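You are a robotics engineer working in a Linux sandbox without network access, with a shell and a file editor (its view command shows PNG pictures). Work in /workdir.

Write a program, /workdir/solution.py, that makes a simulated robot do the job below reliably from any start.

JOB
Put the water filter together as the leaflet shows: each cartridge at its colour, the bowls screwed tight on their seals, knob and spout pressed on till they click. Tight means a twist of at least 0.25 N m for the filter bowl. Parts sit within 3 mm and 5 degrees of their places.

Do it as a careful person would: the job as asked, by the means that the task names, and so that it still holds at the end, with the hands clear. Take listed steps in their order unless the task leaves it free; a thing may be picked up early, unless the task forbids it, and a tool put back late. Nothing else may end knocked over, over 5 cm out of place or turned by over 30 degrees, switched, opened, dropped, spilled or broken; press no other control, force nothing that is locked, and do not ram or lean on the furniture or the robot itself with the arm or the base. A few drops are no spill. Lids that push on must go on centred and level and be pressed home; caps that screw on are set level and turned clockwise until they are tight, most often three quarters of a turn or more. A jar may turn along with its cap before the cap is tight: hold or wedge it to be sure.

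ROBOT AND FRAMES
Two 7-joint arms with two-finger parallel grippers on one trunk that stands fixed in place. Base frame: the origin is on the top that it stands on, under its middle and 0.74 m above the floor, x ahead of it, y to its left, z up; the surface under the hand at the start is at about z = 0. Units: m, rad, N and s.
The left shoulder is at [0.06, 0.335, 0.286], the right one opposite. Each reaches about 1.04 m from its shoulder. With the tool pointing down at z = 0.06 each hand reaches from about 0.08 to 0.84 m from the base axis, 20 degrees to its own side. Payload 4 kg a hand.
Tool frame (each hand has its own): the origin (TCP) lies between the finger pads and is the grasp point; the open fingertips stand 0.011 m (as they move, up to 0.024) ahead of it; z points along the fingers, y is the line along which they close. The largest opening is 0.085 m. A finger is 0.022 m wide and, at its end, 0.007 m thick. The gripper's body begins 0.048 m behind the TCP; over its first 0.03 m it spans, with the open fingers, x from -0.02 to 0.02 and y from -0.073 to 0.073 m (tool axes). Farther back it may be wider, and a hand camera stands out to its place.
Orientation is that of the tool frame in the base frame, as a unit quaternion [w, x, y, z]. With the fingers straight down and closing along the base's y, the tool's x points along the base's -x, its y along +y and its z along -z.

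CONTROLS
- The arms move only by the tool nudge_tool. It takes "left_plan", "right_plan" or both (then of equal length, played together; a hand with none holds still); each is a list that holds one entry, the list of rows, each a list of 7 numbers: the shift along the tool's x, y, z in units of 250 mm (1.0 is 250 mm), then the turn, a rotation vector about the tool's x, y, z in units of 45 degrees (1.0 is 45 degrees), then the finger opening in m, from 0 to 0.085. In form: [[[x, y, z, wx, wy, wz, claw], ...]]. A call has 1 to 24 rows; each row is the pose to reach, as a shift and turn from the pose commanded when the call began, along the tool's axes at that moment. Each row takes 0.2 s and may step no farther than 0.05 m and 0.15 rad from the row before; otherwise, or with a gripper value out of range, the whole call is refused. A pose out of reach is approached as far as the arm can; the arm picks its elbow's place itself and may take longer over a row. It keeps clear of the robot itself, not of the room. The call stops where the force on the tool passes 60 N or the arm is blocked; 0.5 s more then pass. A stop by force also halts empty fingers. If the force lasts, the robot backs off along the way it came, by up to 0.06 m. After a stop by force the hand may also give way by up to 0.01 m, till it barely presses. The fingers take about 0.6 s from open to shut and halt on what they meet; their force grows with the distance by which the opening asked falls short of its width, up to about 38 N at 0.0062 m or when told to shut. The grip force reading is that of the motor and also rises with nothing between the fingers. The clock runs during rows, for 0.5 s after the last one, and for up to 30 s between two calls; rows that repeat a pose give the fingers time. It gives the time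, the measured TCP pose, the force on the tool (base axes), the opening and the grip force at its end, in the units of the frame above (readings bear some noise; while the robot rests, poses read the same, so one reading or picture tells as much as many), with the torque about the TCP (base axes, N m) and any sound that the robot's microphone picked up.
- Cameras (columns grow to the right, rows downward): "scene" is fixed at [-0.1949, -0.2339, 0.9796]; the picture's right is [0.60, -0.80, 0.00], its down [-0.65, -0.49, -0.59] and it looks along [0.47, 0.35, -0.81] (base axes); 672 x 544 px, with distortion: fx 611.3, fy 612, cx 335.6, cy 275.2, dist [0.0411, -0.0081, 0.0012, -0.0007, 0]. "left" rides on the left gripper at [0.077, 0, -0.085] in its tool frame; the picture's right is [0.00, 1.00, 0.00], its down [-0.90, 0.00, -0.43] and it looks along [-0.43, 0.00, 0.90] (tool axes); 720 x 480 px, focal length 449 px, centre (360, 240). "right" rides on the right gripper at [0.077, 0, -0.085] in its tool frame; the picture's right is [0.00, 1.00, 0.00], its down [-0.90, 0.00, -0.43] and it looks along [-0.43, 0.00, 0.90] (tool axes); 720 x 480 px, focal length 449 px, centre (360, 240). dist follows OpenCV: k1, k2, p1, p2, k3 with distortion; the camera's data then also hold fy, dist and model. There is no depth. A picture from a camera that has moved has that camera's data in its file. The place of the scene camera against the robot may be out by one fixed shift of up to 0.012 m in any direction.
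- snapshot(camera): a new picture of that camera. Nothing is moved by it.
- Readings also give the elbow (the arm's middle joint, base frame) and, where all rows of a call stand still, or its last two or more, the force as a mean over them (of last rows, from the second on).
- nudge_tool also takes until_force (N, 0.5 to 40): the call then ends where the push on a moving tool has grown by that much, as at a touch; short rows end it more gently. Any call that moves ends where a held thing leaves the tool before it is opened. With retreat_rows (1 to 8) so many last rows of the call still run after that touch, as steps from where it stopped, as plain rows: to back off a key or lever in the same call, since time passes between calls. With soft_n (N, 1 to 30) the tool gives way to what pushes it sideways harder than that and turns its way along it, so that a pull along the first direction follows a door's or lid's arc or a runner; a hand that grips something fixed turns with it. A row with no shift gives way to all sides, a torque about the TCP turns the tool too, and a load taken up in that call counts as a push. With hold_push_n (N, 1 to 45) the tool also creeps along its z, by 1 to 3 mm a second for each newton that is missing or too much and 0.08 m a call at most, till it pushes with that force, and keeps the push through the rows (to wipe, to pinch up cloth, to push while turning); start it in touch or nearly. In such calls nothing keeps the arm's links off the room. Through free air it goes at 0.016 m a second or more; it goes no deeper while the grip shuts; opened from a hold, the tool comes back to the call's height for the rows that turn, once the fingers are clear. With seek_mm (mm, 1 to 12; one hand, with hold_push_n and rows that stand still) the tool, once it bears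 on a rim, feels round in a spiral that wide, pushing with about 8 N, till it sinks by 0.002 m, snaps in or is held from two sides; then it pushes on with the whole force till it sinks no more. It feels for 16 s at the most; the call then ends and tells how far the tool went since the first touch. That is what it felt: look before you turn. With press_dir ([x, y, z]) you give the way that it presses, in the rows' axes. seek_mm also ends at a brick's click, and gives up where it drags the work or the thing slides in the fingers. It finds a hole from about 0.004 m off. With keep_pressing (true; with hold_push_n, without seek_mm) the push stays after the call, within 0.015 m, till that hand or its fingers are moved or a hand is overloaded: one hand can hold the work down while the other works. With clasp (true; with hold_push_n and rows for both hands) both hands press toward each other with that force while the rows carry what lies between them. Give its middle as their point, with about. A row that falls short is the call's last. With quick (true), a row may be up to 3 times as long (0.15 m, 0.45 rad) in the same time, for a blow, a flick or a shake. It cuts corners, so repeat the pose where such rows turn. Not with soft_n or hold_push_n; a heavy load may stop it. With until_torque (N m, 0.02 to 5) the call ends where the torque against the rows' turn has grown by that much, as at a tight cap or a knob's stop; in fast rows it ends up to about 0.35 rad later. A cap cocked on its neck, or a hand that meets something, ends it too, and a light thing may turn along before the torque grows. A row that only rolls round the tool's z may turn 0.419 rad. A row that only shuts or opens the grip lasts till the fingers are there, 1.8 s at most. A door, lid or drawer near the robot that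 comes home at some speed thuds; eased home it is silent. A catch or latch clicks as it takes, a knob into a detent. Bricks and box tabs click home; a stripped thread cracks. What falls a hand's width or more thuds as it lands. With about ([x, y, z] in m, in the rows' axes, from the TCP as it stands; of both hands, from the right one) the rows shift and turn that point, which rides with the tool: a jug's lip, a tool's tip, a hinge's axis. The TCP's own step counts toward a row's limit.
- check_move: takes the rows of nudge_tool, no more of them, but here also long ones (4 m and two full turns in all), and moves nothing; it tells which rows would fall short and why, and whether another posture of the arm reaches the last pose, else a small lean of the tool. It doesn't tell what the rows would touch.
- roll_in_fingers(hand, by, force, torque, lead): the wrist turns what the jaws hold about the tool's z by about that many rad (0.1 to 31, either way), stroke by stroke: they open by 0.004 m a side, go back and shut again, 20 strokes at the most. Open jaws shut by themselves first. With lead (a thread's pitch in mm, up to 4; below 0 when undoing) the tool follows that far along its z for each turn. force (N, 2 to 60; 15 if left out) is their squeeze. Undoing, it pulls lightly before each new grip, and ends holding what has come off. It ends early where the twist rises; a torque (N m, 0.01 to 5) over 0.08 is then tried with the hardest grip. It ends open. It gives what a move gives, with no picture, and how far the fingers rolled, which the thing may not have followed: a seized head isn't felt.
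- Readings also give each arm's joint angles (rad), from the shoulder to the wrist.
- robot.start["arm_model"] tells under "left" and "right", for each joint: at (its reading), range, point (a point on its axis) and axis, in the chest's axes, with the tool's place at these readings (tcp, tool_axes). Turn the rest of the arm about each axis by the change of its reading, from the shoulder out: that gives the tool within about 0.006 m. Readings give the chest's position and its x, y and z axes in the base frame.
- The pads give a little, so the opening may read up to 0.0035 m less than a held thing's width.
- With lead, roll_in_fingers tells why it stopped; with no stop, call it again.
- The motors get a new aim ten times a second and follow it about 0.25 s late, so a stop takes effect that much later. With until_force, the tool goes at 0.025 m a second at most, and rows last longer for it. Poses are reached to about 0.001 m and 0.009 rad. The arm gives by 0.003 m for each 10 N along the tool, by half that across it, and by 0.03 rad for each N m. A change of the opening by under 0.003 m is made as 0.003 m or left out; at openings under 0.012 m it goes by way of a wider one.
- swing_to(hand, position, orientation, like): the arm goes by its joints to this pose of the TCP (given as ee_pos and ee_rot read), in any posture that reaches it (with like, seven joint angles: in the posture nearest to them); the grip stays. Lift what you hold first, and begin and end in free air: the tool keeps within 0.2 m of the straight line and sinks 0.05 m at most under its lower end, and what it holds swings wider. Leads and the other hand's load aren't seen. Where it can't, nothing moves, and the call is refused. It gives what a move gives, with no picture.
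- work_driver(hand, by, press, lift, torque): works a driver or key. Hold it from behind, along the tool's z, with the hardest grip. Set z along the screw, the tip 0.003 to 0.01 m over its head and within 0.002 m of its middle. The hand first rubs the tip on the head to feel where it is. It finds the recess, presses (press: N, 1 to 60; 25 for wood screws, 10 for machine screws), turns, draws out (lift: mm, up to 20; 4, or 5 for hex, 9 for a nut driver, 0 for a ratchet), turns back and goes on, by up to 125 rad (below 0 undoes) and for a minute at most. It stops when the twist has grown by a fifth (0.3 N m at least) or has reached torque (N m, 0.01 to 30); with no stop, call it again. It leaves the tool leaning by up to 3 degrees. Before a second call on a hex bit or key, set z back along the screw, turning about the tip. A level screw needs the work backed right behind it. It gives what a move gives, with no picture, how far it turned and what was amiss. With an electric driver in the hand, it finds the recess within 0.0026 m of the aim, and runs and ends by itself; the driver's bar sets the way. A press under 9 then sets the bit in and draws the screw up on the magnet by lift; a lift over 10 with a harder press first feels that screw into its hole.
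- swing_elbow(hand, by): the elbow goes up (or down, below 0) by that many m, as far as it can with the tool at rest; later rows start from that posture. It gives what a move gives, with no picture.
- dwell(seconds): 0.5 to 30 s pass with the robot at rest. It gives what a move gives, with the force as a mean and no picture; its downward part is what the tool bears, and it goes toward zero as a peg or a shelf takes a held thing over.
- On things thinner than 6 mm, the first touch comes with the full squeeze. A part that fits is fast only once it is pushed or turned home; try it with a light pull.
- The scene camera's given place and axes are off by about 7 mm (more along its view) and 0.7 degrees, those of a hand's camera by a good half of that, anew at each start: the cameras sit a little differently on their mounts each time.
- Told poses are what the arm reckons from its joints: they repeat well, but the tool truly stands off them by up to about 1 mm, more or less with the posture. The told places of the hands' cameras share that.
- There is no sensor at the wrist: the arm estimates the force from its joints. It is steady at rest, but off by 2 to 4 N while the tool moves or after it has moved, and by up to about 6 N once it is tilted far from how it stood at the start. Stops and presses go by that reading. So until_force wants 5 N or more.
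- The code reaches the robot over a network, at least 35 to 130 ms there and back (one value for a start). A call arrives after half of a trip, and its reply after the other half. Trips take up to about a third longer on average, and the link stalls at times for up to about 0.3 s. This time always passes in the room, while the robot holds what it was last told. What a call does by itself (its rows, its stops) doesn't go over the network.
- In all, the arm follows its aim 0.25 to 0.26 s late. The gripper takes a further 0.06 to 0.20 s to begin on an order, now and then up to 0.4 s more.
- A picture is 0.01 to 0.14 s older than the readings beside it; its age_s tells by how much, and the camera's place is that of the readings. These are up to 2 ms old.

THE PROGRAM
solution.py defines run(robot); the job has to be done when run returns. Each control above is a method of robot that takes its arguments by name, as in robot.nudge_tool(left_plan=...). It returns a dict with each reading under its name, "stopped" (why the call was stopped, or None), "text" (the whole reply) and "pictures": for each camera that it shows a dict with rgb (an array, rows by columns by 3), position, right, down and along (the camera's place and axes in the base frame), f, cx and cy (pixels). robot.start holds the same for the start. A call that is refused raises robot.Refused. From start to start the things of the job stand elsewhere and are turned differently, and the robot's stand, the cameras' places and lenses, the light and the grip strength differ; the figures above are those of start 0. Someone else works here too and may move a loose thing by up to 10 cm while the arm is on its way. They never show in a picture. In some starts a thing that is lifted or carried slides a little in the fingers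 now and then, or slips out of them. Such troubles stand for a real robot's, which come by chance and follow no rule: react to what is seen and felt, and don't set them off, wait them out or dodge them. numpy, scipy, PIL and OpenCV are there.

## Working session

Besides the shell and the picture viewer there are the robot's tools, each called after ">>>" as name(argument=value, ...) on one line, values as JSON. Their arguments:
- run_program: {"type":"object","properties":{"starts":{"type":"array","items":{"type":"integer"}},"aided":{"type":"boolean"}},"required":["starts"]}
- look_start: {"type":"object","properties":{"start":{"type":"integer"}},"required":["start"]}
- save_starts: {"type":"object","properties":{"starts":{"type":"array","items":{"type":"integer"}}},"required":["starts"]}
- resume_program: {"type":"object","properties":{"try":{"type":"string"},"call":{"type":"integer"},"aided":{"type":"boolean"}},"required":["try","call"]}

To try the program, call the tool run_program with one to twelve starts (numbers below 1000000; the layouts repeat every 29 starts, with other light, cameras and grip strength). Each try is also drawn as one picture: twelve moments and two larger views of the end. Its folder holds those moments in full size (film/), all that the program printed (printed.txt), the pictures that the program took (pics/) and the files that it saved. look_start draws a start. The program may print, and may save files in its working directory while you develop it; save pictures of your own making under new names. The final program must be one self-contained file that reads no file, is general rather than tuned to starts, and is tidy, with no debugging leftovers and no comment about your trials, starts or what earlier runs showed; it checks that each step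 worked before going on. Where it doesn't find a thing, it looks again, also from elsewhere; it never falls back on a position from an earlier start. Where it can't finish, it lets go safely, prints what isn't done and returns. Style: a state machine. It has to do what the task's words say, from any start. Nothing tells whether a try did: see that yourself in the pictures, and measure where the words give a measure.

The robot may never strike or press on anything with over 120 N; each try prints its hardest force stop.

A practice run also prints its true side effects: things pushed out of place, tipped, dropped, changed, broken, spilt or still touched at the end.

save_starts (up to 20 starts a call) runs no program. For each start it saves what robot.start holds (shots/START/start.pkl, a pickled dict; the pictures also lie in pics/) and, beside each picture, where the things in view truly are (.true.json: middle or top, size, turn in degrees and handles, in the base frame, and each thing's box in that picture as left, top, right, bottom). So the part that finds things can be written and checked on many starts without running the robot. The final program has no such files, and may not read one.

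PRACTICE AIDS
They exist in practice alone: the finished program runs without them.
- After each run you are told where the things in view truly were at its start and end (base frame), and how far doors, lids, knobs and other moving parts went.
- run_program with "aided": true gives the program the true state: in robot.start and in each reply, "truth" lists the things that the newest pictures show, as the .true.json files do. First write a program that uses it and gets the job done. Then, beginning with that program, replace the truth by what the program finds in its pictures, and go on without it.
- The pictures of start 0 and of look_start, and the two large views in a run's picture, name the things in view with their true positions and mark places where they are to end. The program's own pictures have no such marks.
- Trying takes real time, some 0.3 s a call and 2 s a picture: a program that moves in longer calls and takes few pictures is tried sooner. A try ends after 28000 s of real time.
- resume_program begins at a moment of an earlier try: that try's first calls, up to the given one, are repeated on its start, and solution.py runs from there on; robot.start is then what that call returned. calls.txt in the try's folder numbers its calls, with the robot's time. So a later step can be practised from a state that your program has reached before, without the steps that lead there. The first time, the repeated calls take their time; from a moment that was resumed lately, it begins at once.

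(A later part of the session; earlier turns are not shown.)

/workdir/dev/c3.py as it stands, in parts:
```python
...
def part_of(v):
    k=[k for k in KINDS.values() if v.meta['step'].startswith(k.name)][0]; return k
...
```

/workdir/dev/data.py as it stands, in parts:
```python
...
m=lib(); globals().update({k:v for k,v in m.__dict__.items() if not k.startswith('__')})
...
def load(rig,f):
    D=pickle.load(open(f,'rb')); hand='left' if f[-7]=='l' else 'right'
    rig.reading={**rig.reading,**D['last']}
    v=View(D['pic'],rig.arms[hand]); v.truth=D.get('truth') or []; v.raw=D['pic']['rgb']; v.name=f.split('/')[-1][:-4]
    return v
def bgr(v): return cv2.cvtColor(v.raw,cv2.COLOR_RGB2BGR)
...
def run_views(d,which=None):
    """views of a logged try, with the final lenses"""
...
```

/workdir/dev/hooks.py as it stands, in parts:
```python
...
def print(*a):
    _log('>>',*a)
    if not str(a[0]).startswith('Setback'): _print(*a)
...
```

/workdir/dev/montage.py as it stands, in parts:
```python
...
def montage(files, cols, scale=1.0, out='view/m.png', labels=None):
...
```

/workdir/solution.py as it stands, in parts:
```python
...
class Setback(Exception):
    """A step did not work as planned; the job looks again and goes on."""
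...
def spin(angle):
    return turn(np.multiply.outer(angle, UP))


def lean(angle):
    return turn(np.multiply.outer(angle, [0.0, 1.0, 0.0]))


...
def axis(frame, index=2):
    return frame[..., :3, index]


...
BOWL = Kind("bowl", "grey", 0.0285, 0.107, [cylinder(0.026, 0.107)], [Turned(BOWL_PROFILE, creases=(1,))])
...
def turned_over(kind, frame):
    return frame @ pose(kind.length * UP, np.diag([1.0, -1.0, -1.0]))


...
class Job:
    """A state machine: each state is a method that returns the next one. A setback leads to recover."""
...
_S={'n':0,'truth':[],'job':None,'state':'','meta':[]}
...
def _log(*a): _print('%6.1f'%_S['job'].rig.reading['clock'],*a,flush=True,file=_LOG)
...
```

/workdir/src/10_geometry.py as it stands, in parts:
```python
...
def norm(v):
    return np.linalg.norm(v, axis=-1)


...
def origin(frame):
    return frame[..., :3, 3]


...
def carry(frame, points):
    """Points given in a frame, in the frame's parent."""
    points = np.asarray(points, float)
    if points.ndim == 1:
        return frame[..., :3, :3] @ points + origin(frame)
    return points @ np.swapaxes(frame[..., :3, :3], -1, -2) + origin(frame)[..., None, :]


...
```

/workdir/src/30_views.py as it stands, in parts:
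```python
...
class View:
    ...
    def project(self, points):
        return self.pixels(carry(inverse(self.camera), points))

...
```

```bash
cd /workdir && cat dev/hooks.py dev/o_mix.py dev/build.sh dev/data.py dev/c2.py dev/c3.py dev/c4.py dev/c5.py dev/c6.py
```

```text
# ======== development hooks
import pickle as _pk, functools as _ft, time as _tm, traceback as _tb
_S={'n':0,'truth':[],'job':None,'state':'','meta':[]}
_LOG=open('log.txt','w')
def _log(*a): _print('%6.1f'%_S['job'].rig.reading['clock'],*a,flush=True,file=_LOG)
import builtins as _b
_print=_b.print
def print(*a):
    _log('>>',*a)
    if not str(a[0]).startswith('Setback'): _print(*a)
def _mm(v,d=1): return (np.asarray(v)*1000).round(d).tolist()
def _err(kind,frame):
    c=carry(frame,[0.0285,0,0.0755] if kind is SPOUT else kind.middle)
    tt=[t for t in _S['truth'] if kind.name in t['name']]
    if not tt: return 'at %s tilt %.0f'%(_mm(c,0),np.degrees(slant(frame)))
    t=min(tt,key=lambda t:norm(c-t['centre']))
    s='err %s tilt %.0f/%s'%(_mm(c-t['centre']),np.degrees(slant(frame)),t['tilt'])
    if kind is BOWL and 60<t['tilt']<120: s+=' yawerr %.0f'%np.degrees(wrap(heading(axis(frame))-np.radians(t['yaw']-90)))
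    if kind is SPOUT: s+=' yawerr %.0f'%np.degrees(wrap(heading(axis(frame,0))-np.radians(t['yaw']-90)))
    return s
_cmd=Arm.command
def _command(self,control,**k):
    r=_cmd(self,control,**k)
    if control=='snapshot':
        _S['truth']=r.get('truth') or []; p=r['pictures'][self.name]; j=_S['job']
        _S['meta'].append(dict(hand=self.name,pic={a:b for a,b in p.items() if a!='rgb'},truth=_S['truth'],state=_S['state'],lens=self.lens,step=j.step and j.step.name,
            grasp=j.move and j.move.grasp,heads={a.name:h for a,h in j.heads.items()},leaflet=j.scene.leaflet,board=j.scene.board,parts=[(q.kind.name,q.frame,q.seated) for q in j.scene.parts],
            last={a:b for a,b in self.rig.reading.items() if a not in('pictures','text','truth','arm_model')}))
        _pk.dump(_S['meta'],open('meta.pkl','wb'))
    elif control=='swing_to': _S['swings']=_S.get('swings',0)+1; _log('   swing',r['stopped'] or '')
    elif control=='roll_in_fingers': _log('  roll',r.get('fingers rolled'),r.get('stopped'),'z',_mm(self.tool[2,3]),r.get('heard',''))
    elif control=='nudge_tool':
        if 'hold_push_n' in k: _log('  push',k['hold_push_n'],'z',_mm(self.tool[2,3]),r[self.name+'_contact_force'],r.get('heard',''),r['stopped'] or '')
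        elif r.get('heard') or 'out of reach' in r['text'] or (r['stopped'] and 'as much as' not in r['stopped']): _log('  !!',r.get('heard',''),r['stopped'],'reach' if 'out of reach' in r['text'] else '')
    elif control=='check_move' and 'fall short' in r['text']: _log('  check_move:',r['text'][:160].replace('\n',' '))
    return r
Arm.command=_command
def _wrap(name):
    f=getattr(Job,name)
    @_ft.wraps(f)
    def g(self):
        _S['job']=self; _S['state']=name; t=_tm.process_time()
        if name not in('choose',): _log(name,'[%s]'%(self.step and self.step.name) if name in('examine','screw','snap_on') else '','#%d'%len(_S['meta']))
        r=f(self)
        if name in('take_stock','look_closer'):
            for a in self.arms: _log('  ',a.name,'head',_mm(origin(self.heads[a])),np.degrees(heading(axis(self.heads[a],0))).round(2),'lens',_mm(origin(a.lens)),_mm(turn_vector(a.lens[:3,:3])))
        if name in('take_stock','search'): _log('   lost',[p.kind.name for p in self.scene.lost()])
        if name=='take_stock' and 'ONLY' in globals(): self.steps=[q for q in self.steps if ONLY(q)]
        if name=='examine' and self.step.part.frame is not None: _log('  ',_err(self.step.kind,self.step.part.frame))
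        if name=='plan':
            m=self.move; _log('  ',m.arm.name,'hold',_mm(origin(m.grasp),0),'tilt %.0f'%np.degrees(np.arctan2(-m.grasp[0,2],-m.grasp[2,2])),'on head' if self.on_head(m.target) else 'STAGING %s'%_mm(origin(m.target),0),'cpu %.1f'%(_tm.process_time()-t))
        if name=='pick': _log('   width',self.move.arm.width,self.move.arm.squeeze)
        return r
    setattr(Job,name,g)
for _n in ('survey','take_stock','look_closer','search','choose','examine','loosen','plan','pick','bring','lower','check','screw','snap_on','recover','finish'): _wrap(_n)
_fih=fit_in_hand
def fit_in_hand(view,kind,frame):
    r=_fih(view,kind,frame); _log('   hand: expected',_err(kind,frame),'fitted',_err(kind,r)); return r
_feel=Arm.feel
def _f(self,goal,*a,**k):
    r=_feel(self,goal,*a,**k); _log('   feel short %.1f z %.1f'%(r*1000,self.tool[2,3]*1000)); return r
Arm.feel=_f
_refit=refit
def refit(views,kind,frame,reach,*a,**k):
    r=_refit(views,kind,frame,reach,*a,**k)
    if reach<0.0065: _log('   refit',len(views),'share %.2f moved %.1f'%(r[1],1000*norm(origin(r[0])-origin(frame))),_err(kind,r[0]))
    return r
_sits=sits
def sits(view,kind,home,solids):
    global fit
    f0=fit
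    def g(*a,**k):
        r=f0(*a,**k); _log('   sits share %.2f moved %.1f %.1f'%(r[1],1000*apart(r[0],a[2])[0],np.degrees(apart(r[0],a[2])[1])),'home',_err(kind,home)); return r
    fit=g
    try: return _sits(view,kind,home,solids)
    finally: fit=f0
_run=run
def run(robot):
    import os; _print(os.getcwd(),file=_LOG)
    _pk.dump({k:v for k,v in robot.start.items() if k!='pictures'},open('start.pkl','wb'))
    try: _run(robot)
    except Exception: _log(_tb.format_exc()); _print('CRASH',_tb.format_exc()[-300:])
    _print('setbacks',_S['job'].setbacks)
import os as _os,re as _re
_n=int((_re.findall(r'start(\d+)',_os.getcwd()) or [0])[0])
ONLY=[lambda q:q.kind is not SEAL,lambda q:q.kind in(KNOB,SPOUT),lambda q:q.kind is SPOUT,lambda q:q.kind is BOWL][_n%4]
MOST_TRIES=3
_search=Job.search
def search(self):
    _S['searches']=_S.get('searches',0)+1
    return self.finish if _S['searches']>4 else _search(self)
Job.search=search
Scene.cells=(lambda f:lambda self:f(self))(Scene.cells)
cd /workdir; if [ "$1" = final ]; then cat src/[0-9]*.py > solution.py; else cat src/[0-9]*.py dev/hooks.py $1 > solution.py; fi; python -c "import ast;ast.parse(open('solution.py').read())"; python -m pyflakes solution.py 2>/dev/null | head
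import sys,glob,pickle,os,time; sys.path.insert(0,'/workdir/dev')
from fake import lib,Fake
from montage import montage
m=lib(); globals().update({k:v for k,v in m.__dict__.items() if not k.startswith('__')})
def rig_of(start):
    class R: 
        class Refused(Exception): pass
    r=R(); r.start=start; return Rig(r)
def rig_for(d):
    n=int(d.rstrip('/').split('start')[-1]); f=d+'/start.pkl'
    return rig_of(pickle.load(open(f if os.path.exists(f) else '/workdir/shots/%d/start.pkl'%(n%29),'rb')))
def load(rig,f):
    D=pickle.load(open(f,'rb')); hand='left' if f[-7]=='l' else 'right'
    rig.reading={**rig.reading,**D['last']}
    v=View(D['pic'],rig.arms[hand]); v.truth=D.get('truth') or []; v.raw=D['pic']['rgb']; v.name=f.split('/')[-1][:-4]
    return v
def bgr(v): return cv2.cvtColor(v.raw,cv2.COLOR_RGB2BGR)
def layers(v,solids=()):
    L=v.layers; im=np.zeros(v.raw.shape,np.float32)
    for k,c in (('red',(0,0,255)),('green',(0,255,0)),('blue',(255,0,0)),('grey',(130,130,130))): im+=L[k][...,None]*np.array(c,np.float32)
    c=v.clear(solids); im[c==0]=im[c==0]*.5+np.array([70,0,70]); return np.clip(im,0,255).astype(np.uint8)
def dots(im,uv,col=(255,0,255),sc=1):
    for u in np.reshape(uv,(-1,2)):
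        if np.all(np.abs(u)<5000): cv2.circle(im,(int(round((u[0]+.5)*sc-.5)),int(round((u[1]+.5)*sc-.5))),0 if sc==1 else 1,col,-1)
    return im
def run_views(d,which=None):
    """views of a logged try, with the final lenses"""
    d=glob.glob('/workdir/runs/'+d+'*')[0]; r=rig_for(d); M=pickle.load(open(d+'/meta.pkl','rb'))
    files=sorted([f for f in glob.glob(d+'/pics/*.png') if not os.path.basename(f).startswith('000_')],key=lambda f:int(os.path.basename(f).split('_')[0]))
    assert len(files)>=len(M),(len(files),len(M))
    for x in M: r.arms[x['hand']].lens=x['lens']
    for i,(x,f) in enumerate(zip(M,files)):
        if which is None or (which(x) if callable(which) else i in which):
            r.reading={**r.reading,**x['last']}; rgb=cv2.cvtColor(cv2.imread(f),cv2.COLOR_BGR2RGB)
            v=View({**x['pic'],'rgb':rgb},r.arms[x['hand']]); v.raw=rgb; v.truth=x['truth']; v.meta=x; v.name='%s#%d'%(d.split('/')[-1],i); v.index=i
            yield v
from data import *
d=sys.argv[1]; idx=[int(a) for a in sys.argv[2:]]
ims=[]
KINDS={k.name:k for k in [SEAL,*CARTRIDGES.values(),BOWL,KNOB,SPOUT]}
for v in run_views(d,idx):
    im=bgr(v)
    for n,f,s in v.meta['parts']:
        if f is None: continue
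        k=KINDS[n]; _,px,nn,l=trace(v,k.outline,f[None]); dots(im,px[l>0],(0,255,255))
        S=leaflet_solids(v.meta['leaflet'])+([] if k is SEAL else head_solids(list(v.meta['heads'].values())[0]))
        si=in_sight(v,k,f,S)
        if si>.3: print(v.index,n,'sight %.2f like %.2f'%(si,likeness([v],k,f,S)),'bright %.2f'%brightness([v],k,f),(carry(f,k.middle)*1000).round(),round(np.degrees(slant(f))))
    ims+=[im,layers(v,S)]
montage(ims,2,1,'/workdir/view/m.png')
from data import *
KINDS={k.name:k for k in [SEAL,*CARTRIDGES.values(),BOWL,KNOB,SPOUT]}
def crop(v,k,f,sc=3,size=(320,320),outl=None):
    im=cv2.resize(bgr(v),None,fx=sc,fy=sc,interpolation=cv2.INTER_CUBIC)
    _,px,nn,l=trace(v,outl or k.details,f[None]); dots(im,px[l>0],(255,0,255),sc)
    c=(np.median(px[l>0],axis=0)*sc).astype(int); w,h=size; c=np.clip(c,[w//2,h//2],[720*sc-w//2,480*sc-h//2])
    out=im[c[1]-h//2:c[1]+h//2,c[0]-w//2:c[0]+w//2].copy(); cv2.putText(out,v.name[-8:],(3,14),0,.5,(0,255,255),1); return out
def part_of(v):
    k=[k for k in KINDS.values() if v.meta['step'].startswith(k.name)][0]; return k
if __name__=='__main__':
    ims=[]
    for v in run_views('028_start116',[56,57,58,59,60,61]):
        k=part_of(v)
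        f=v.tool@inverse(v.meta['grasp']) if v.meta['state']=='lower' else [f for n,f,s in v.meta['parts'] if n==k.name][0]
        if v.meta['state']!='lower': f,q=refit([v],k,f,.004,resting=True); print(q)
        ims.append(crop(v,k,f,3 if v.meta['state']!='lower' else 2,(480,480)))
    montage(ims,3,1,'/workdir/view/m.png')
from c3 import *
ims=[]
for v in run_views(sys.argv[1],[int(a) for a in sys.argv[2:]]):
    k=part_of(v); st=v.meta['state']
    if st=='lower': f=v.tool@inverse(v.meta['grasp'])
    else: f=min([f for n,f,s in v.meta['parts'] if n==k.name and f is not None],key=lambda f:norm(v.project(carry(f,k.middle)[None])[0]-[360,200]))
    if st not in('lower','check'): f,q=refit([v],k,f,.004,resting=True); print(v.index,st,round(q,2))
    sc=int(np.clip(round(norm(carry(f,k.middle)-origin(v.camera))/(k.length+2*k.radius)*1.5),1,5))
    ims.append(crop(v,k,f,sc,(480,480)))
montage(ims,3,1,'/workdir/view/m.png')
from c3 import *
def tr(v,k,f):
    c=carry(f,k.middle); t=min([t for t in v.truth if k.name in t['name']],key=lambda t:norm(c-t['centre'])); return ((c-t['centre'])*1000).round(1),round(np.degrees(slant(f))),t['tilt']
ims=[]
for d in ('029_start116','029_start117','028_start116'):
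  prev=None
  for v in run_views(d,lambda x:x['step'] and 'cartr' in x['step'] and x['state'] in('examine','pick','lower','check')):
    k=part_of(v); st=v.meta['state']
    if v.index>64: break
    if st=='lower':
        f0=v.tool@inverse(v.meta['grasp']); f=fit_in_hand(v,k,f0); print(v.name,k.name[:5],st,tr(v,k,f0),tr(v,k,f)); ims.append(crop(v,k,f,2,(400,400)))
    else:
        f0=[f for n,f,s in v.meta['parts'] if n==k.name][0]
        if f0 is None: continue
        if st=='check':
            f,q=fit([v],[(k.details,None,r) for r in (.003,.002,.001)],f0,[.002,.002,0,.02,.02,0]); print(v.name,k.name[:5],st,round(q,2),tr(v,k,f))
        elif st=='pick': f,q=refit([v],k,f0,.004,resting=True); print(v.name,k.name[:5],st,round(q,2),tr(v,k,f))
        elif prev is not None and prev.index==v.index-1:
            f,q=refit([prev,v],k,f0,.006); g,q2=refit([prev,v],k,f0,.006,resting=True); print(v.name,k.name[:5],st,round(q,2),tr(v,k,f),round(q2,2),tr(v,k,g))
        if st=='examine': prev=v
montage(ims,3,1,'/workdir/view/m.png')
from c3 import *
ims=[]
for a in sys.argv[1:]:
    d,ii=a.split(':')
    for v in run_views(d,[int(i) for i in ii.split(',')]):
        im=bgr(v); cv2.putText(im,v.name[-8:]+' '+v.meta['state'],(3,18),0,.6,(0,255,255),2); ims.append(im)
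montage(ims,3 if len(ims)>4 else 2,0.7 if len(ims)>4 else 1,'/workdir/view/m.png')
```

```bash
cd /workdir && grep -v swing runs/030_start119/log.txt | cut -c1-190 | head -90; cat dev/v4.py | head -50
```

```text
/workdir/runs/030_start119
   0.0 survey  #0
  16.5 take_stock  #3
  45.8    left head [393.6, 187.7, -0.0] -89.25 lens [5.3, 6.5, -1.5] [7.9, -2.2, -10.4]
  45.8    right head [393.9, 190.6, 0.0] -89.14 lens [6.2, -1.4, 3.2] [-5.8, -11.4, -14.7]
  45.8    lost ['bowl']
  45.8 search  #7
  93.4    lost []
  93.4 look_closer  #11
 111.2    left head [394.6, 188.7, -0.8] -90.01 lens [4.9, 3.9, -0.5] [3.3, -5.3, 3.5]
 111.2    right head [393.9, 190.6, 0.0] -89.14 lens [6.2, -1.4, 3.2] [-5.8, -11.4, -14.7]
 111.2 look_closer  #15
 138.5    left head [394.6, 188.7, -0.8] -90.01 lens [4.9, 3.9, -0.5] [3.3, -5.3, 3.5]
 138.5    right head [395.3, 190.6, 0.3] -90.0 lens [3.3, -0.9, 3.3] [-3.2, -5.7, 1.2]
 138.5 examine [bowl at the white neck] #19
 163.2    refit 2 share 0.64 moved 5.2 err [-2.6, -2.1, -2.6] tilt 88/90 yawerr -180
 163.2    refit 2 share 0.54 moved 0.5 err [-2.1, -1.9, 0.5] tilt 90/90 yawerr -180
 163.2    err [-2.1, -1.9, 0.5] tilt 90/90 yawerr -180
 163.2 plan  #21
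 163.2    right hold [0.0, 0.0, 60.0] tilt -90 STAGING [569.0, -109.0, 29.0] cpu 0.5
 163.2 pick  #21
 183.7    refit 1 share 0.55 moved 2.3 err [-0.1, -0.6, 0.5] tilt 90/90 yawerr 179
 187.9    feel short 0.7 z 28.0
 190.6    width 0.0567 29.8
 190.6 bring  #22
 195.0 lower  #22
 195.0    hand: expected err [-0.4, 0.5, 0.6] tilt 90/90 yawerr -179 fitted err [-4.8, 0.8, -1.9] tilt 89/90 yawerr -179
 201.6    feel short 9.4 z 28.5
 204.6 examine [bowl at the white neck] #23
 222.7    refit 2 share 0.63 moved 4.0 err [-2.9, -0.8, -0.9] tilt 87/91 yawerr -179
 222.7    refit 2 share 0.55 moved 1.8 err [-1.3, -1.1, -0.5] tilt 90/91 yawerr -179
 222.7    err [-1.3, -1.1, -0.5] tilt 90/91 yawerr -179
 222.7 plan  #25
 222.7    left hold [0.0, 0.0, 85.0] tilt -62 on head cpu 0.2
 222.7 pick  #25
 226.8    refit 1 share 0.72 moved 0.8 err [-0.6, -1.2, -0.5] tilt 90/91 yawerr -178
 232.8    feel short 1.0 z 28.1
 235.5    width 0.0573 30.6
 235.5 bring  #26
 239.9 lower  #26
 239.9    hand: expected err [-0.5, -0.8, 0.9] tilt 0/179 fitted err [-0.6, -2.5, 3.1] tilt 4/179
 248.4    feel short 28.0 z 145.6
 251.5    hand: expected err [-1.3, -1.2, 3.6] tilt 0/176 fitted err [-0.8, -1.0, 4.0] tilt 1/176
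 260.5    feel short 28.0 z 145.3
 262.7    hand: expected err [-0.3, -1.6, 3.5] tilt 0/177 fitted err [-0.1, -2.4, 3.1] tilt 3/177
 271.2    feel short 27.9 z 145.4
 274.3 >> Setback in lower: the bowl does not go down into its place.
 274.3 recover  #29
 280.6    feel short 11.5 z 87.1
 284.5 search  #29
 292.2    lost []
 292.2 examine [bowl at the white neck] #31
 295.3 search  #32
 655.5   check_move: left hand would fall short: row 17, 18, 19, 20, 21, 22 (row 17: the arm would meet the robot's body; short by 0.007 m and 0.052 rad; another posture of the arm 
 655.5   check_move: left hand would fall short: row 14, 15, 16, 17, 18, 19, 20, 21, 22 (row 14: the arm would meet the robot's body; short by 0.009 m and 0.07 rad; another posture 
 689.7    lost []
 689.7 finish  #70
 700.0 >> Not done: bowl at the white neck, bowl at the green neck, bowl at the black neck.
from data import *
import json
def shot_truth(n):
    T=[]
    for f in glob.glob('/workdir/shots/%d/pics/*.true.json'%(n%29)):
        t=json.load(open(f)); T+=t if isinstance(t,list) else t['things']
    return T
if __name__=='__main__':
  for d in sorted(glob.glob('/workdir/runs/025_*'+(sys.argv[1] if sys.argv[1:] else ''))):
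    shown=[]
    n=int(d.split('start')[1]); r=rig_for(d); vs=[load(r,f) for f in sorted(glob.glob(d+'/s[012]_*.pkl'))]
    T={(t['name'],tuple(t['centre'])):t for t in shot_truth(n)+sum([v.truth for v in vs],[])}.values()
    v4=[v for v in vs if v.name[1]!='1']
    t0=time.time(); H=find_head(v4); t1=time.time()
    if H is None: print(n,'NO HEAD'); continue
    for h in HANDS: Hh,q=fit([v for v in vs if v.arm.name==h],HEAD_STAGES,H,FLAT_PLAY,calibrate=True)
    H=Hh
    Lf=find_leaflet(v4,H); t2=time.time(); lt=[t for t in T if t['name']=='leaflet']
    out='%d head %s q%.2f %s'%(n,origin(H).round(3)[:2],q,[int(round(c[0]/.088)) for c in (neck_colours(v4,H) or {}).values()])
    if lt and Lf is not None: out+=' leaf rel %s err %s %.1f'%(carry(inverse(H),lt[0]['centre']).round(2)[:2],((origin(Lf)-lt[0]['centre'])*1000).round()[:2],np.degrees(wrap(heading(axis(Lf,0))-np.radians(lt[0]['yaw']))))
    else: out+=' leaf %s'%(Lf is not None)
    S=head_solids(H)+(leaflet_solids(Lf) if Lf is not None else [])
    for k in [SEAL,*CARTRIDGES.values(),BOWL,KNOB]:
        F=find_parts(v4,k,S); tt=[t for t in T if k.name in t['name']]
        out+=' |%s'%k.name[:5]
        for q,f in F:
            shown.append((k,f,q))
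            e=min(norm(carry(f,k.middle)-t['centre']) for t in tt); out+=' %.2f:%.0f'%(q,e*1000)
        if k is SEAL:
            B=find_board(v4,[f for _,f in F]); bt=[t for t in T if 'board' in t['name']]
            if bt: out+=' board %.0f %.0f'%(norm(carry(B,[.032,0,.016])-bt[0]['centre'])*1000,np.degrees(wrap(heading(axis(B,0))-np.radians(bt[0]['yaw']))))
    print(out,'t %.1f %.1f %.1f'%(t1-t0,t2-t1,time.time()-t2),flush=True)
    if sys.argv[1:]:
        ims=[]
        for v in v4:
            im=layers(v,S)
            for k,f,q in shown:
                _,px,nn,l=trace(v,k.outline,f[None]); dots(im,px[l>0],(0,255,255)); cv2.putText(im,'%s %.2f'%(k.name[:2],q),tuple(np.clip(px[0,0],-999,9999).astype(int).tolist()),0,.45,(255,255,0),1)
            ims.append(im)
        montage(ims,2,1,'/workdir/view/m.png')
```

```bash
cd /workdir && python - <<'E'
import json,glob
for f in sorted(glob.glob('shots/0/pics/*scene*.true.json')+glob.glob('shots/0/*scene*.true.json')):
    t=json.load(open(f))
    for x in (t if isinstance(t,list) else t.get('things',t)): print(x)
E
```

```text
{'name': 'rubber seal', 'centre': [0.244, 0.319, 0.023], 'size': [0.059, 0.058, 0.005], 'yaw': -87.0, 'tilt': 0, 'foot_top_z': [0.02, 0.025], 'box': [237, 257, 268, 283]}
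{'name': 'white cartridge', 'centre': [0.452, 0.507, 0.052], 'size': [0.036, 0.034, 0.104], 'yaw': -85.0, 'tilt': 0, 'foot_top_z': [0.0, 0.104], 'box': [237, 131, 261, 178]}
{'name': 'rubber seal', 'centre': [0.248, 0.24, 0.023], 'size': [0.059, 0.058, 0.005], 'yaw': -87.0, 'tilt': 0, 'foot_top_z': [0.02, 0.025], 'box': [270, 276, 302, 304]}
{'name': 'green cartridge', 'centre': [0.326, 0.573, 0.052], 'size': [0.036, 0.034, 0.104], 'yaw': 80.0, 'tilt': 0, 'foot_top_z': [0.0, 0.104], 'box': [170, 152, 198, 200]}
{'name': 'rubber seal', 'centre': [0.252, 0.16, 0.023], 'size': [0.059, 0.058, 0.005], 'yaw': -87.0, 'tilt': 0, 'foot_top_z': [0.02, 0.025], 'box': [304, 295, 337, 324]}
{'name': 'black cartridge', 'centre': [0.177, 0.42, 0.052], 'size': [0.036, 0.034, 0.104], 'yaw': -42.0, 'tilt': 0, 'foot_top_z': [0.0, 0.104], 'box': [175, 233, 201, 281]}
{'name': 'filter bowl', 'centre': [0.193, -0.097, 0.028], 'size': [0.058, 0.057, 0.107], 'yaw': -83.0, 'tilt': 90, 'foot_top_z': [0.0, 0.057], 'box': [394, 376, 454, 451]}
{'name': 'filter bowl', 'centre': [0.413, -0.061, 0.028], 'size': [0.058, 0.057, 0.107], 'yaw': 94.0, 'tilt': 90, 'foot_top_z': [0.0, 0.057], 'box': [444, 278, 500, 342]}
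{'name': 'filter bowl', 'centre': [0.447, -0.258, 0.028], 'size': [0.058, 0.057, 0.107], 'yaw': 146.0, 'tilt': 90, 'foot_top_z': [0.0, 0.057], 'box': [555, 321, 599, 376]}
{'name': 'spout', 'centre': [0.257, 0.055, 0.086], 'size': [0.017, 0.074, 0.151], 'yaw': 3.0, 'tilt': 2, 'foot_top_z': [0.009, 0.163], 'box': [350, 291, 391, 331]}
{'name': 'tap knob', 'centre': [0.12, 0.05, 0.013], 'size': [0.028, 0.028, 0.025], 'yaw': 103.0, 'tilt': 0, 'foot_top_z': [0.0, 0.025], 'box': [315, 390, 333, 411]}
{'name': 'leaflet', 'centre': [0.627, 0.27, 0.133], 'size': [0.42, 0.193, 0.265], 'yaw': -97.0, 'tilt': 0, 'foot_top_z': [0.0, 0.265], 'box': [288, 10, 494, 249]}
{'name': 'parts board', 'centre': [0.249, 0.208, 0.016], 'size': [0.3, 0.072, 0.032], 'yaw': -87.0, 'tilt': 0, 'foot_top_z': [0.0, 0.032], 'box': [226, 253, 379, 357]}
```

```bash
cd /workdir && cat dev/montage.py; python dev/c6.py 030_start119:19,20,21,22
```

```text
import sys, numpy as np, cv2
def montage(files, cols, scale=1.0, out='view/m.png', labels=None):
    ims=[cv2.imread(f) if isinstance(f,str) else f for f in files]
    ims=[cv2.resize(i,None,fx=scale,fy=scale,interpolation=cv2.INTER_AREA if scale<1 else cv2.INTER_CUBIC) for i in ims]
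    h=max(i.shape[0] for i in ims); w=max(i.shape[1] for i in ims)
    rows=(len(ims)+cols-1)//cols
    M=np.zeros((rows*h,cols*w,3),np.uint8)
    for k,i in enumerate(ims):
        r,c=divmod(k,cols); M[r*h:r*h+i.shape[0],c*w:c*w+i.shape[1]]=i
        if labels: cv2.putText(M,str(labels[k]),(c*w+4,r*h+16),0,0.55,(0,255,255),2)
    cv2.imwrite(out,M)
import pickle,glob
def pk(f): return cv2.cvtColor(pickle.load(open(f,'rb'))['pic']['rgb'],cv2.COLOR_RGB2BGR)
```

View /workdir/view/m.png

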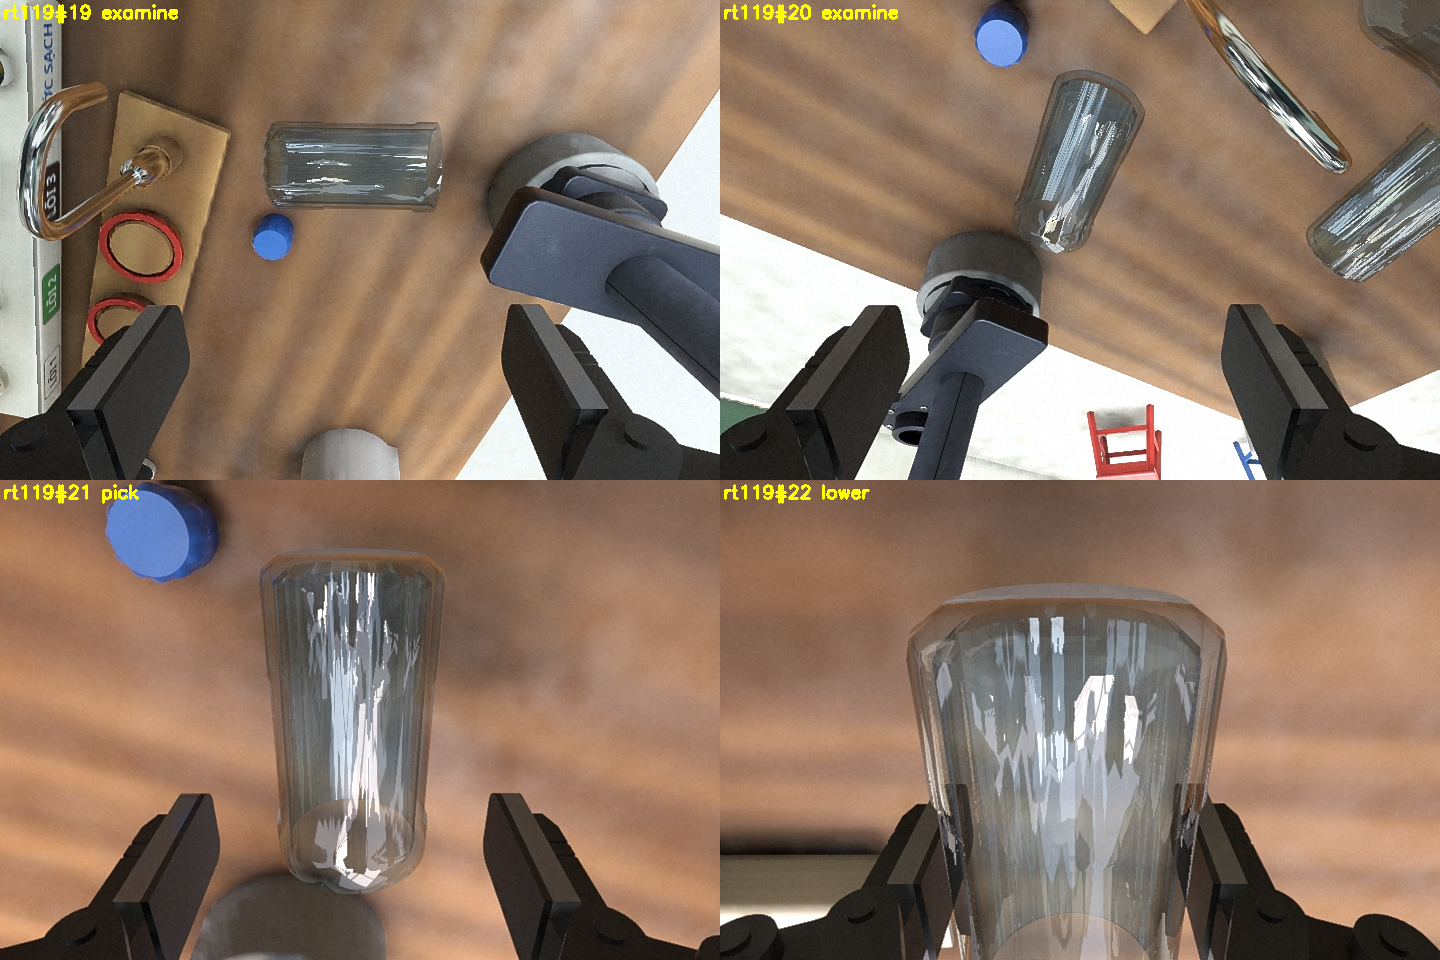

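```bash
cd /workdir && cat > dev/c7.py <<'E'
from c3 import *
# crop raw: dir:idx:x0,y0,x1,y1:scale
ims=[]
for a in sys.argv[1:]:
    d,i,box,sc=a.split(':'); x0,y0,x1,y1=map(int,box.split(',')); sc=float(sc)
    for v in run_views(d,[int(i)]):
        ims.append(cv2.resize(bgr(v)[y0:y1,x0:x1],None,fx=sc,fy=sc,interpolation=cv2.INTER_CUBIC))
montage(ims,2 if len(ims)>1 else 1,1,'/workdir/view/m.png')
E
python dev/c7.py 030_start119:19:255,105,455,225:4 030_start119:21:240,55,470,425:2.2; for d in 030_start116 028_start116 029_start116; do python - <<E
import pickle
M=pickle.load(open('/workdir/runs/$d/meta.pkl','rb'))
print('$d',[(i,x['state']) for i,x in enumerate(M) if x['step'] and 'bowl' in x['step']])
E
done
```

```text
030_start116 [(30, 'examine'), (31, 'examine'), (32, 'pick'), (33, 'examine'), (34, 'search'), (35, 'examine'), (36, 'examine'), (37, 'pick'), (38, 'lower'), (39, 'examine'), (40, 'examine'), (41, 'pick'), (42, 'lower'), (43, 'examine'), (44, 'examine'), (45, 'pick'), (46, 'lower'), (47, 'examine'), (48, 'examine'), (49, 'pick'), (50, 'lower')]
028_start116 []
029_start116 []
```

View /workdir/view/m.png

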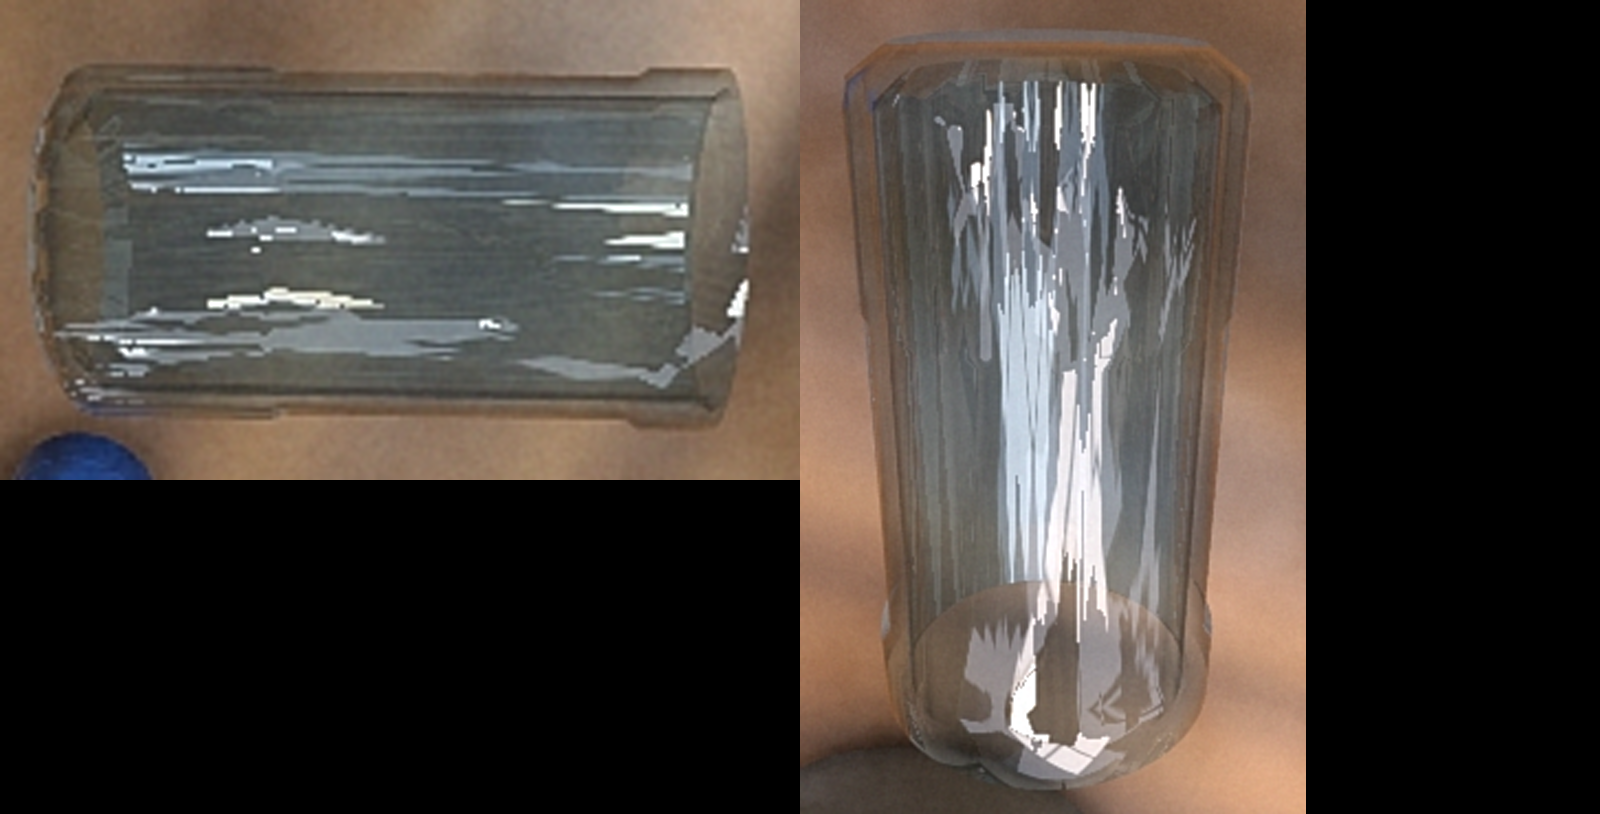

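```bash
cd /workdir && python dev/c6.py 030_start116:42,46,50,45
```

```text
(no output)
```

View /workdir/view/m.png

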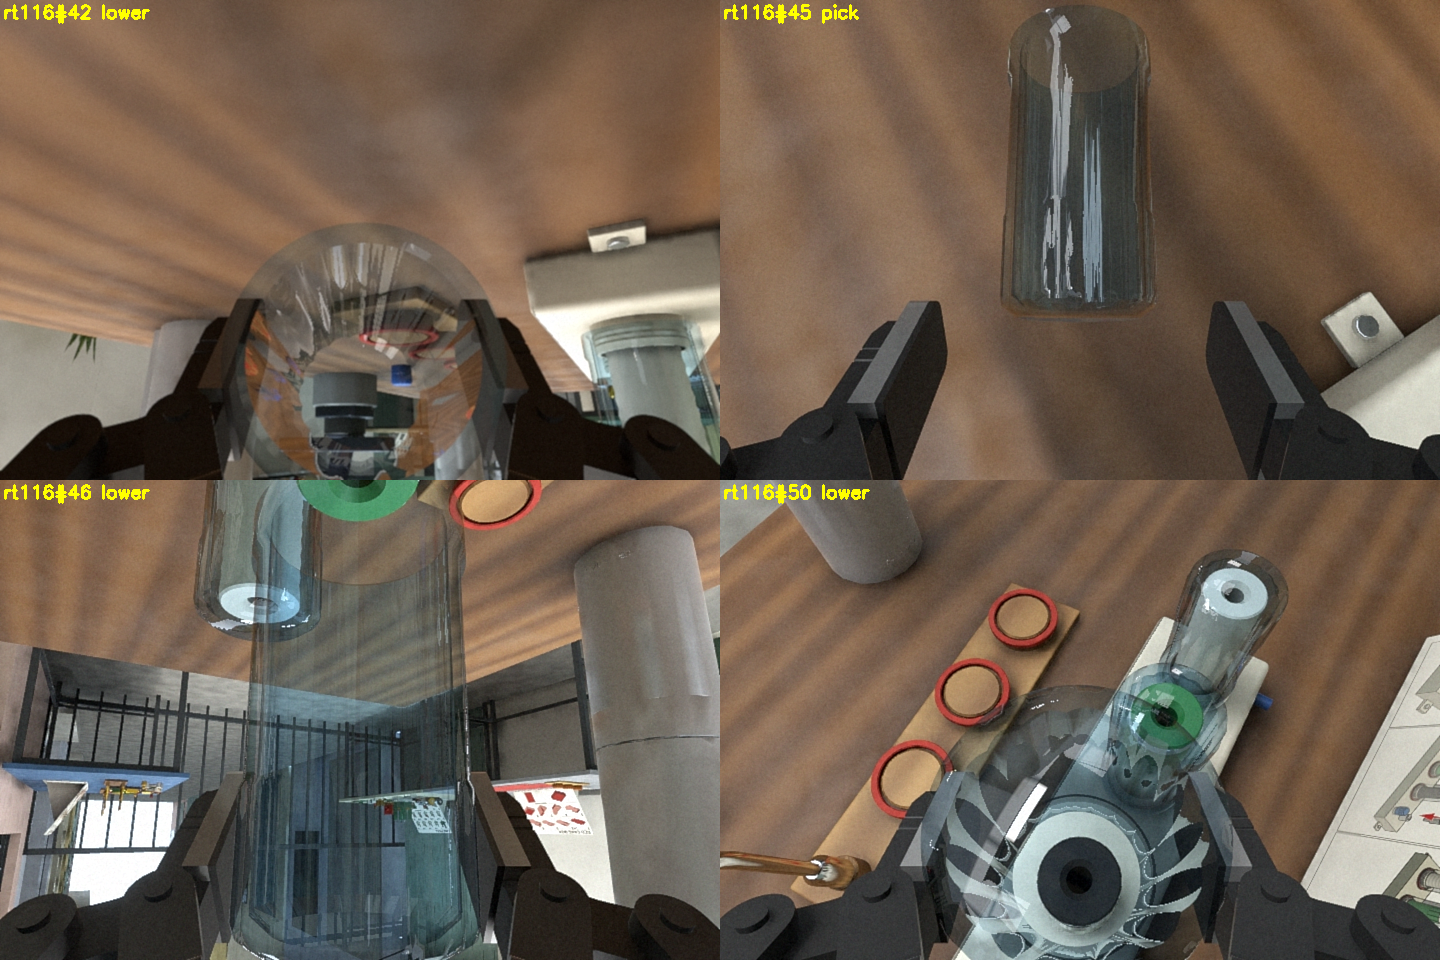

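```bash
cd /workdir && cat > dev/c8.py <<'E'
from c3 import *
ims=[]
for a in sys.argv[1:]:
    d,ii=a.split(':')
    for v in run_views(d,[int(i) for i in ii.split(',')]):
        k=part_of(v)
        f=min([f for n,f,s in v.meta['parts'] if n==k.name and f is not None],key=lambda f:norm(v.project(carry(f,k.middle)[None])[0]-[360,200]))
        c=v.project(carry(f,k.middle)[None])[0].astype(int); h=int(.075*449/norm(carry(f,k.middle)-origin(v.camera)))
        g=lambda x:cv2.resize(cv2.getRectSubPix(np.ascontiguousarray(x),(2*h,2*h),tuple(map(float,c))),(260,260))
        col=lambda x:cv2.applyColorMap((np.clip(x,0,1)*255).astype(np.uint8),cv2.COLORMAP_TURBO)
        pig=(1-v.cold)*np.exp(v.light)
        ims+=[g(bgr(v)),g(col(v.cold/1.6)),g(col(1-pig))]
montage(ims,6,1,'/workdir/view/m.png')
E
python dev/c8.py 030_start119:19,20,23,24 030_start116:30,31,43,44
```

```text
(no output)
```

View /workdir/view/m.png

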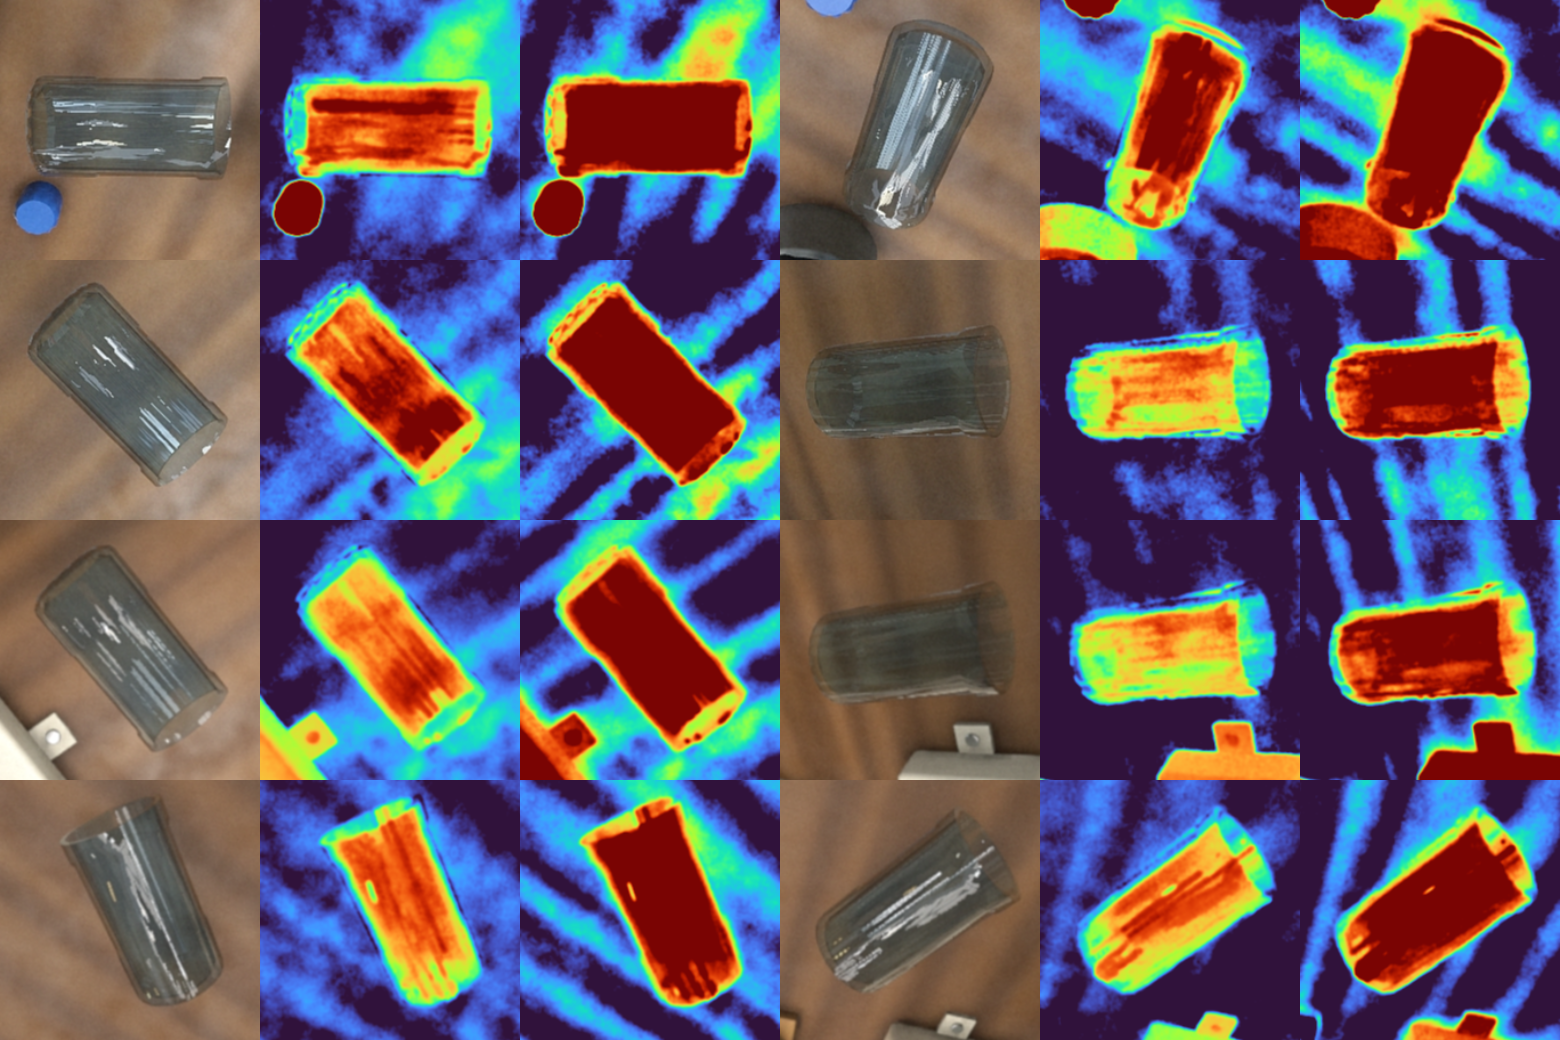

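```bash
cd /workdir && cat > dev/o_cap.py <<'E'
MOST_TRIES=4
_choose=Job.choose
def choose(self):
    return self.finish if self.rig.reading['clock']>1700 else _choose(self)
Job.choose=choose
_look=Job.look
def look(self,*a,**k):
    if _S['state']=='search':
        _S['looks']=_S.get('looks',0)+1
        if _S['looks']>22: raise Setback('dev cap')
    return _look(self,*a,**k)
Job.look=look
E
cat > dev/o_cheat.py <<'E'
_rwu=right_way_up
def right_way_up(views,kind,frame):
    f=_rwu(views,kind,frame)
    tt=[t for t in _S['truth'] if 'bowl' in t['name']]
    if kind is BOWL and tt:
        t=min(tt,key=lambda t:norm(carry(f,kind.middle)-t['centre']))
        up=axis(spin(np.radians(t['yaw']-90))@lean(np.radians(t['tilt'])))
        if up@axis(f)<0: _log('   WRONG END'); f=turned_over(kind,f)
    return f
E
sh dev/build.sh "dev/o_cap.py dev/o_cheat.py"; tail -5 solution.py
```

```text
    if kind is BOWL and tt:
        t=min(tt,key=lambda t:norm(carry(f,kind.middle)-t['centre']))
        up=axis(spin(np.radians(t['yaw']-90))@lean(np.radians(t['tilt'])))
        if up@axis(f)<0: _log('   WRONG END'); f=turned_over(kind,f)
    return f
```

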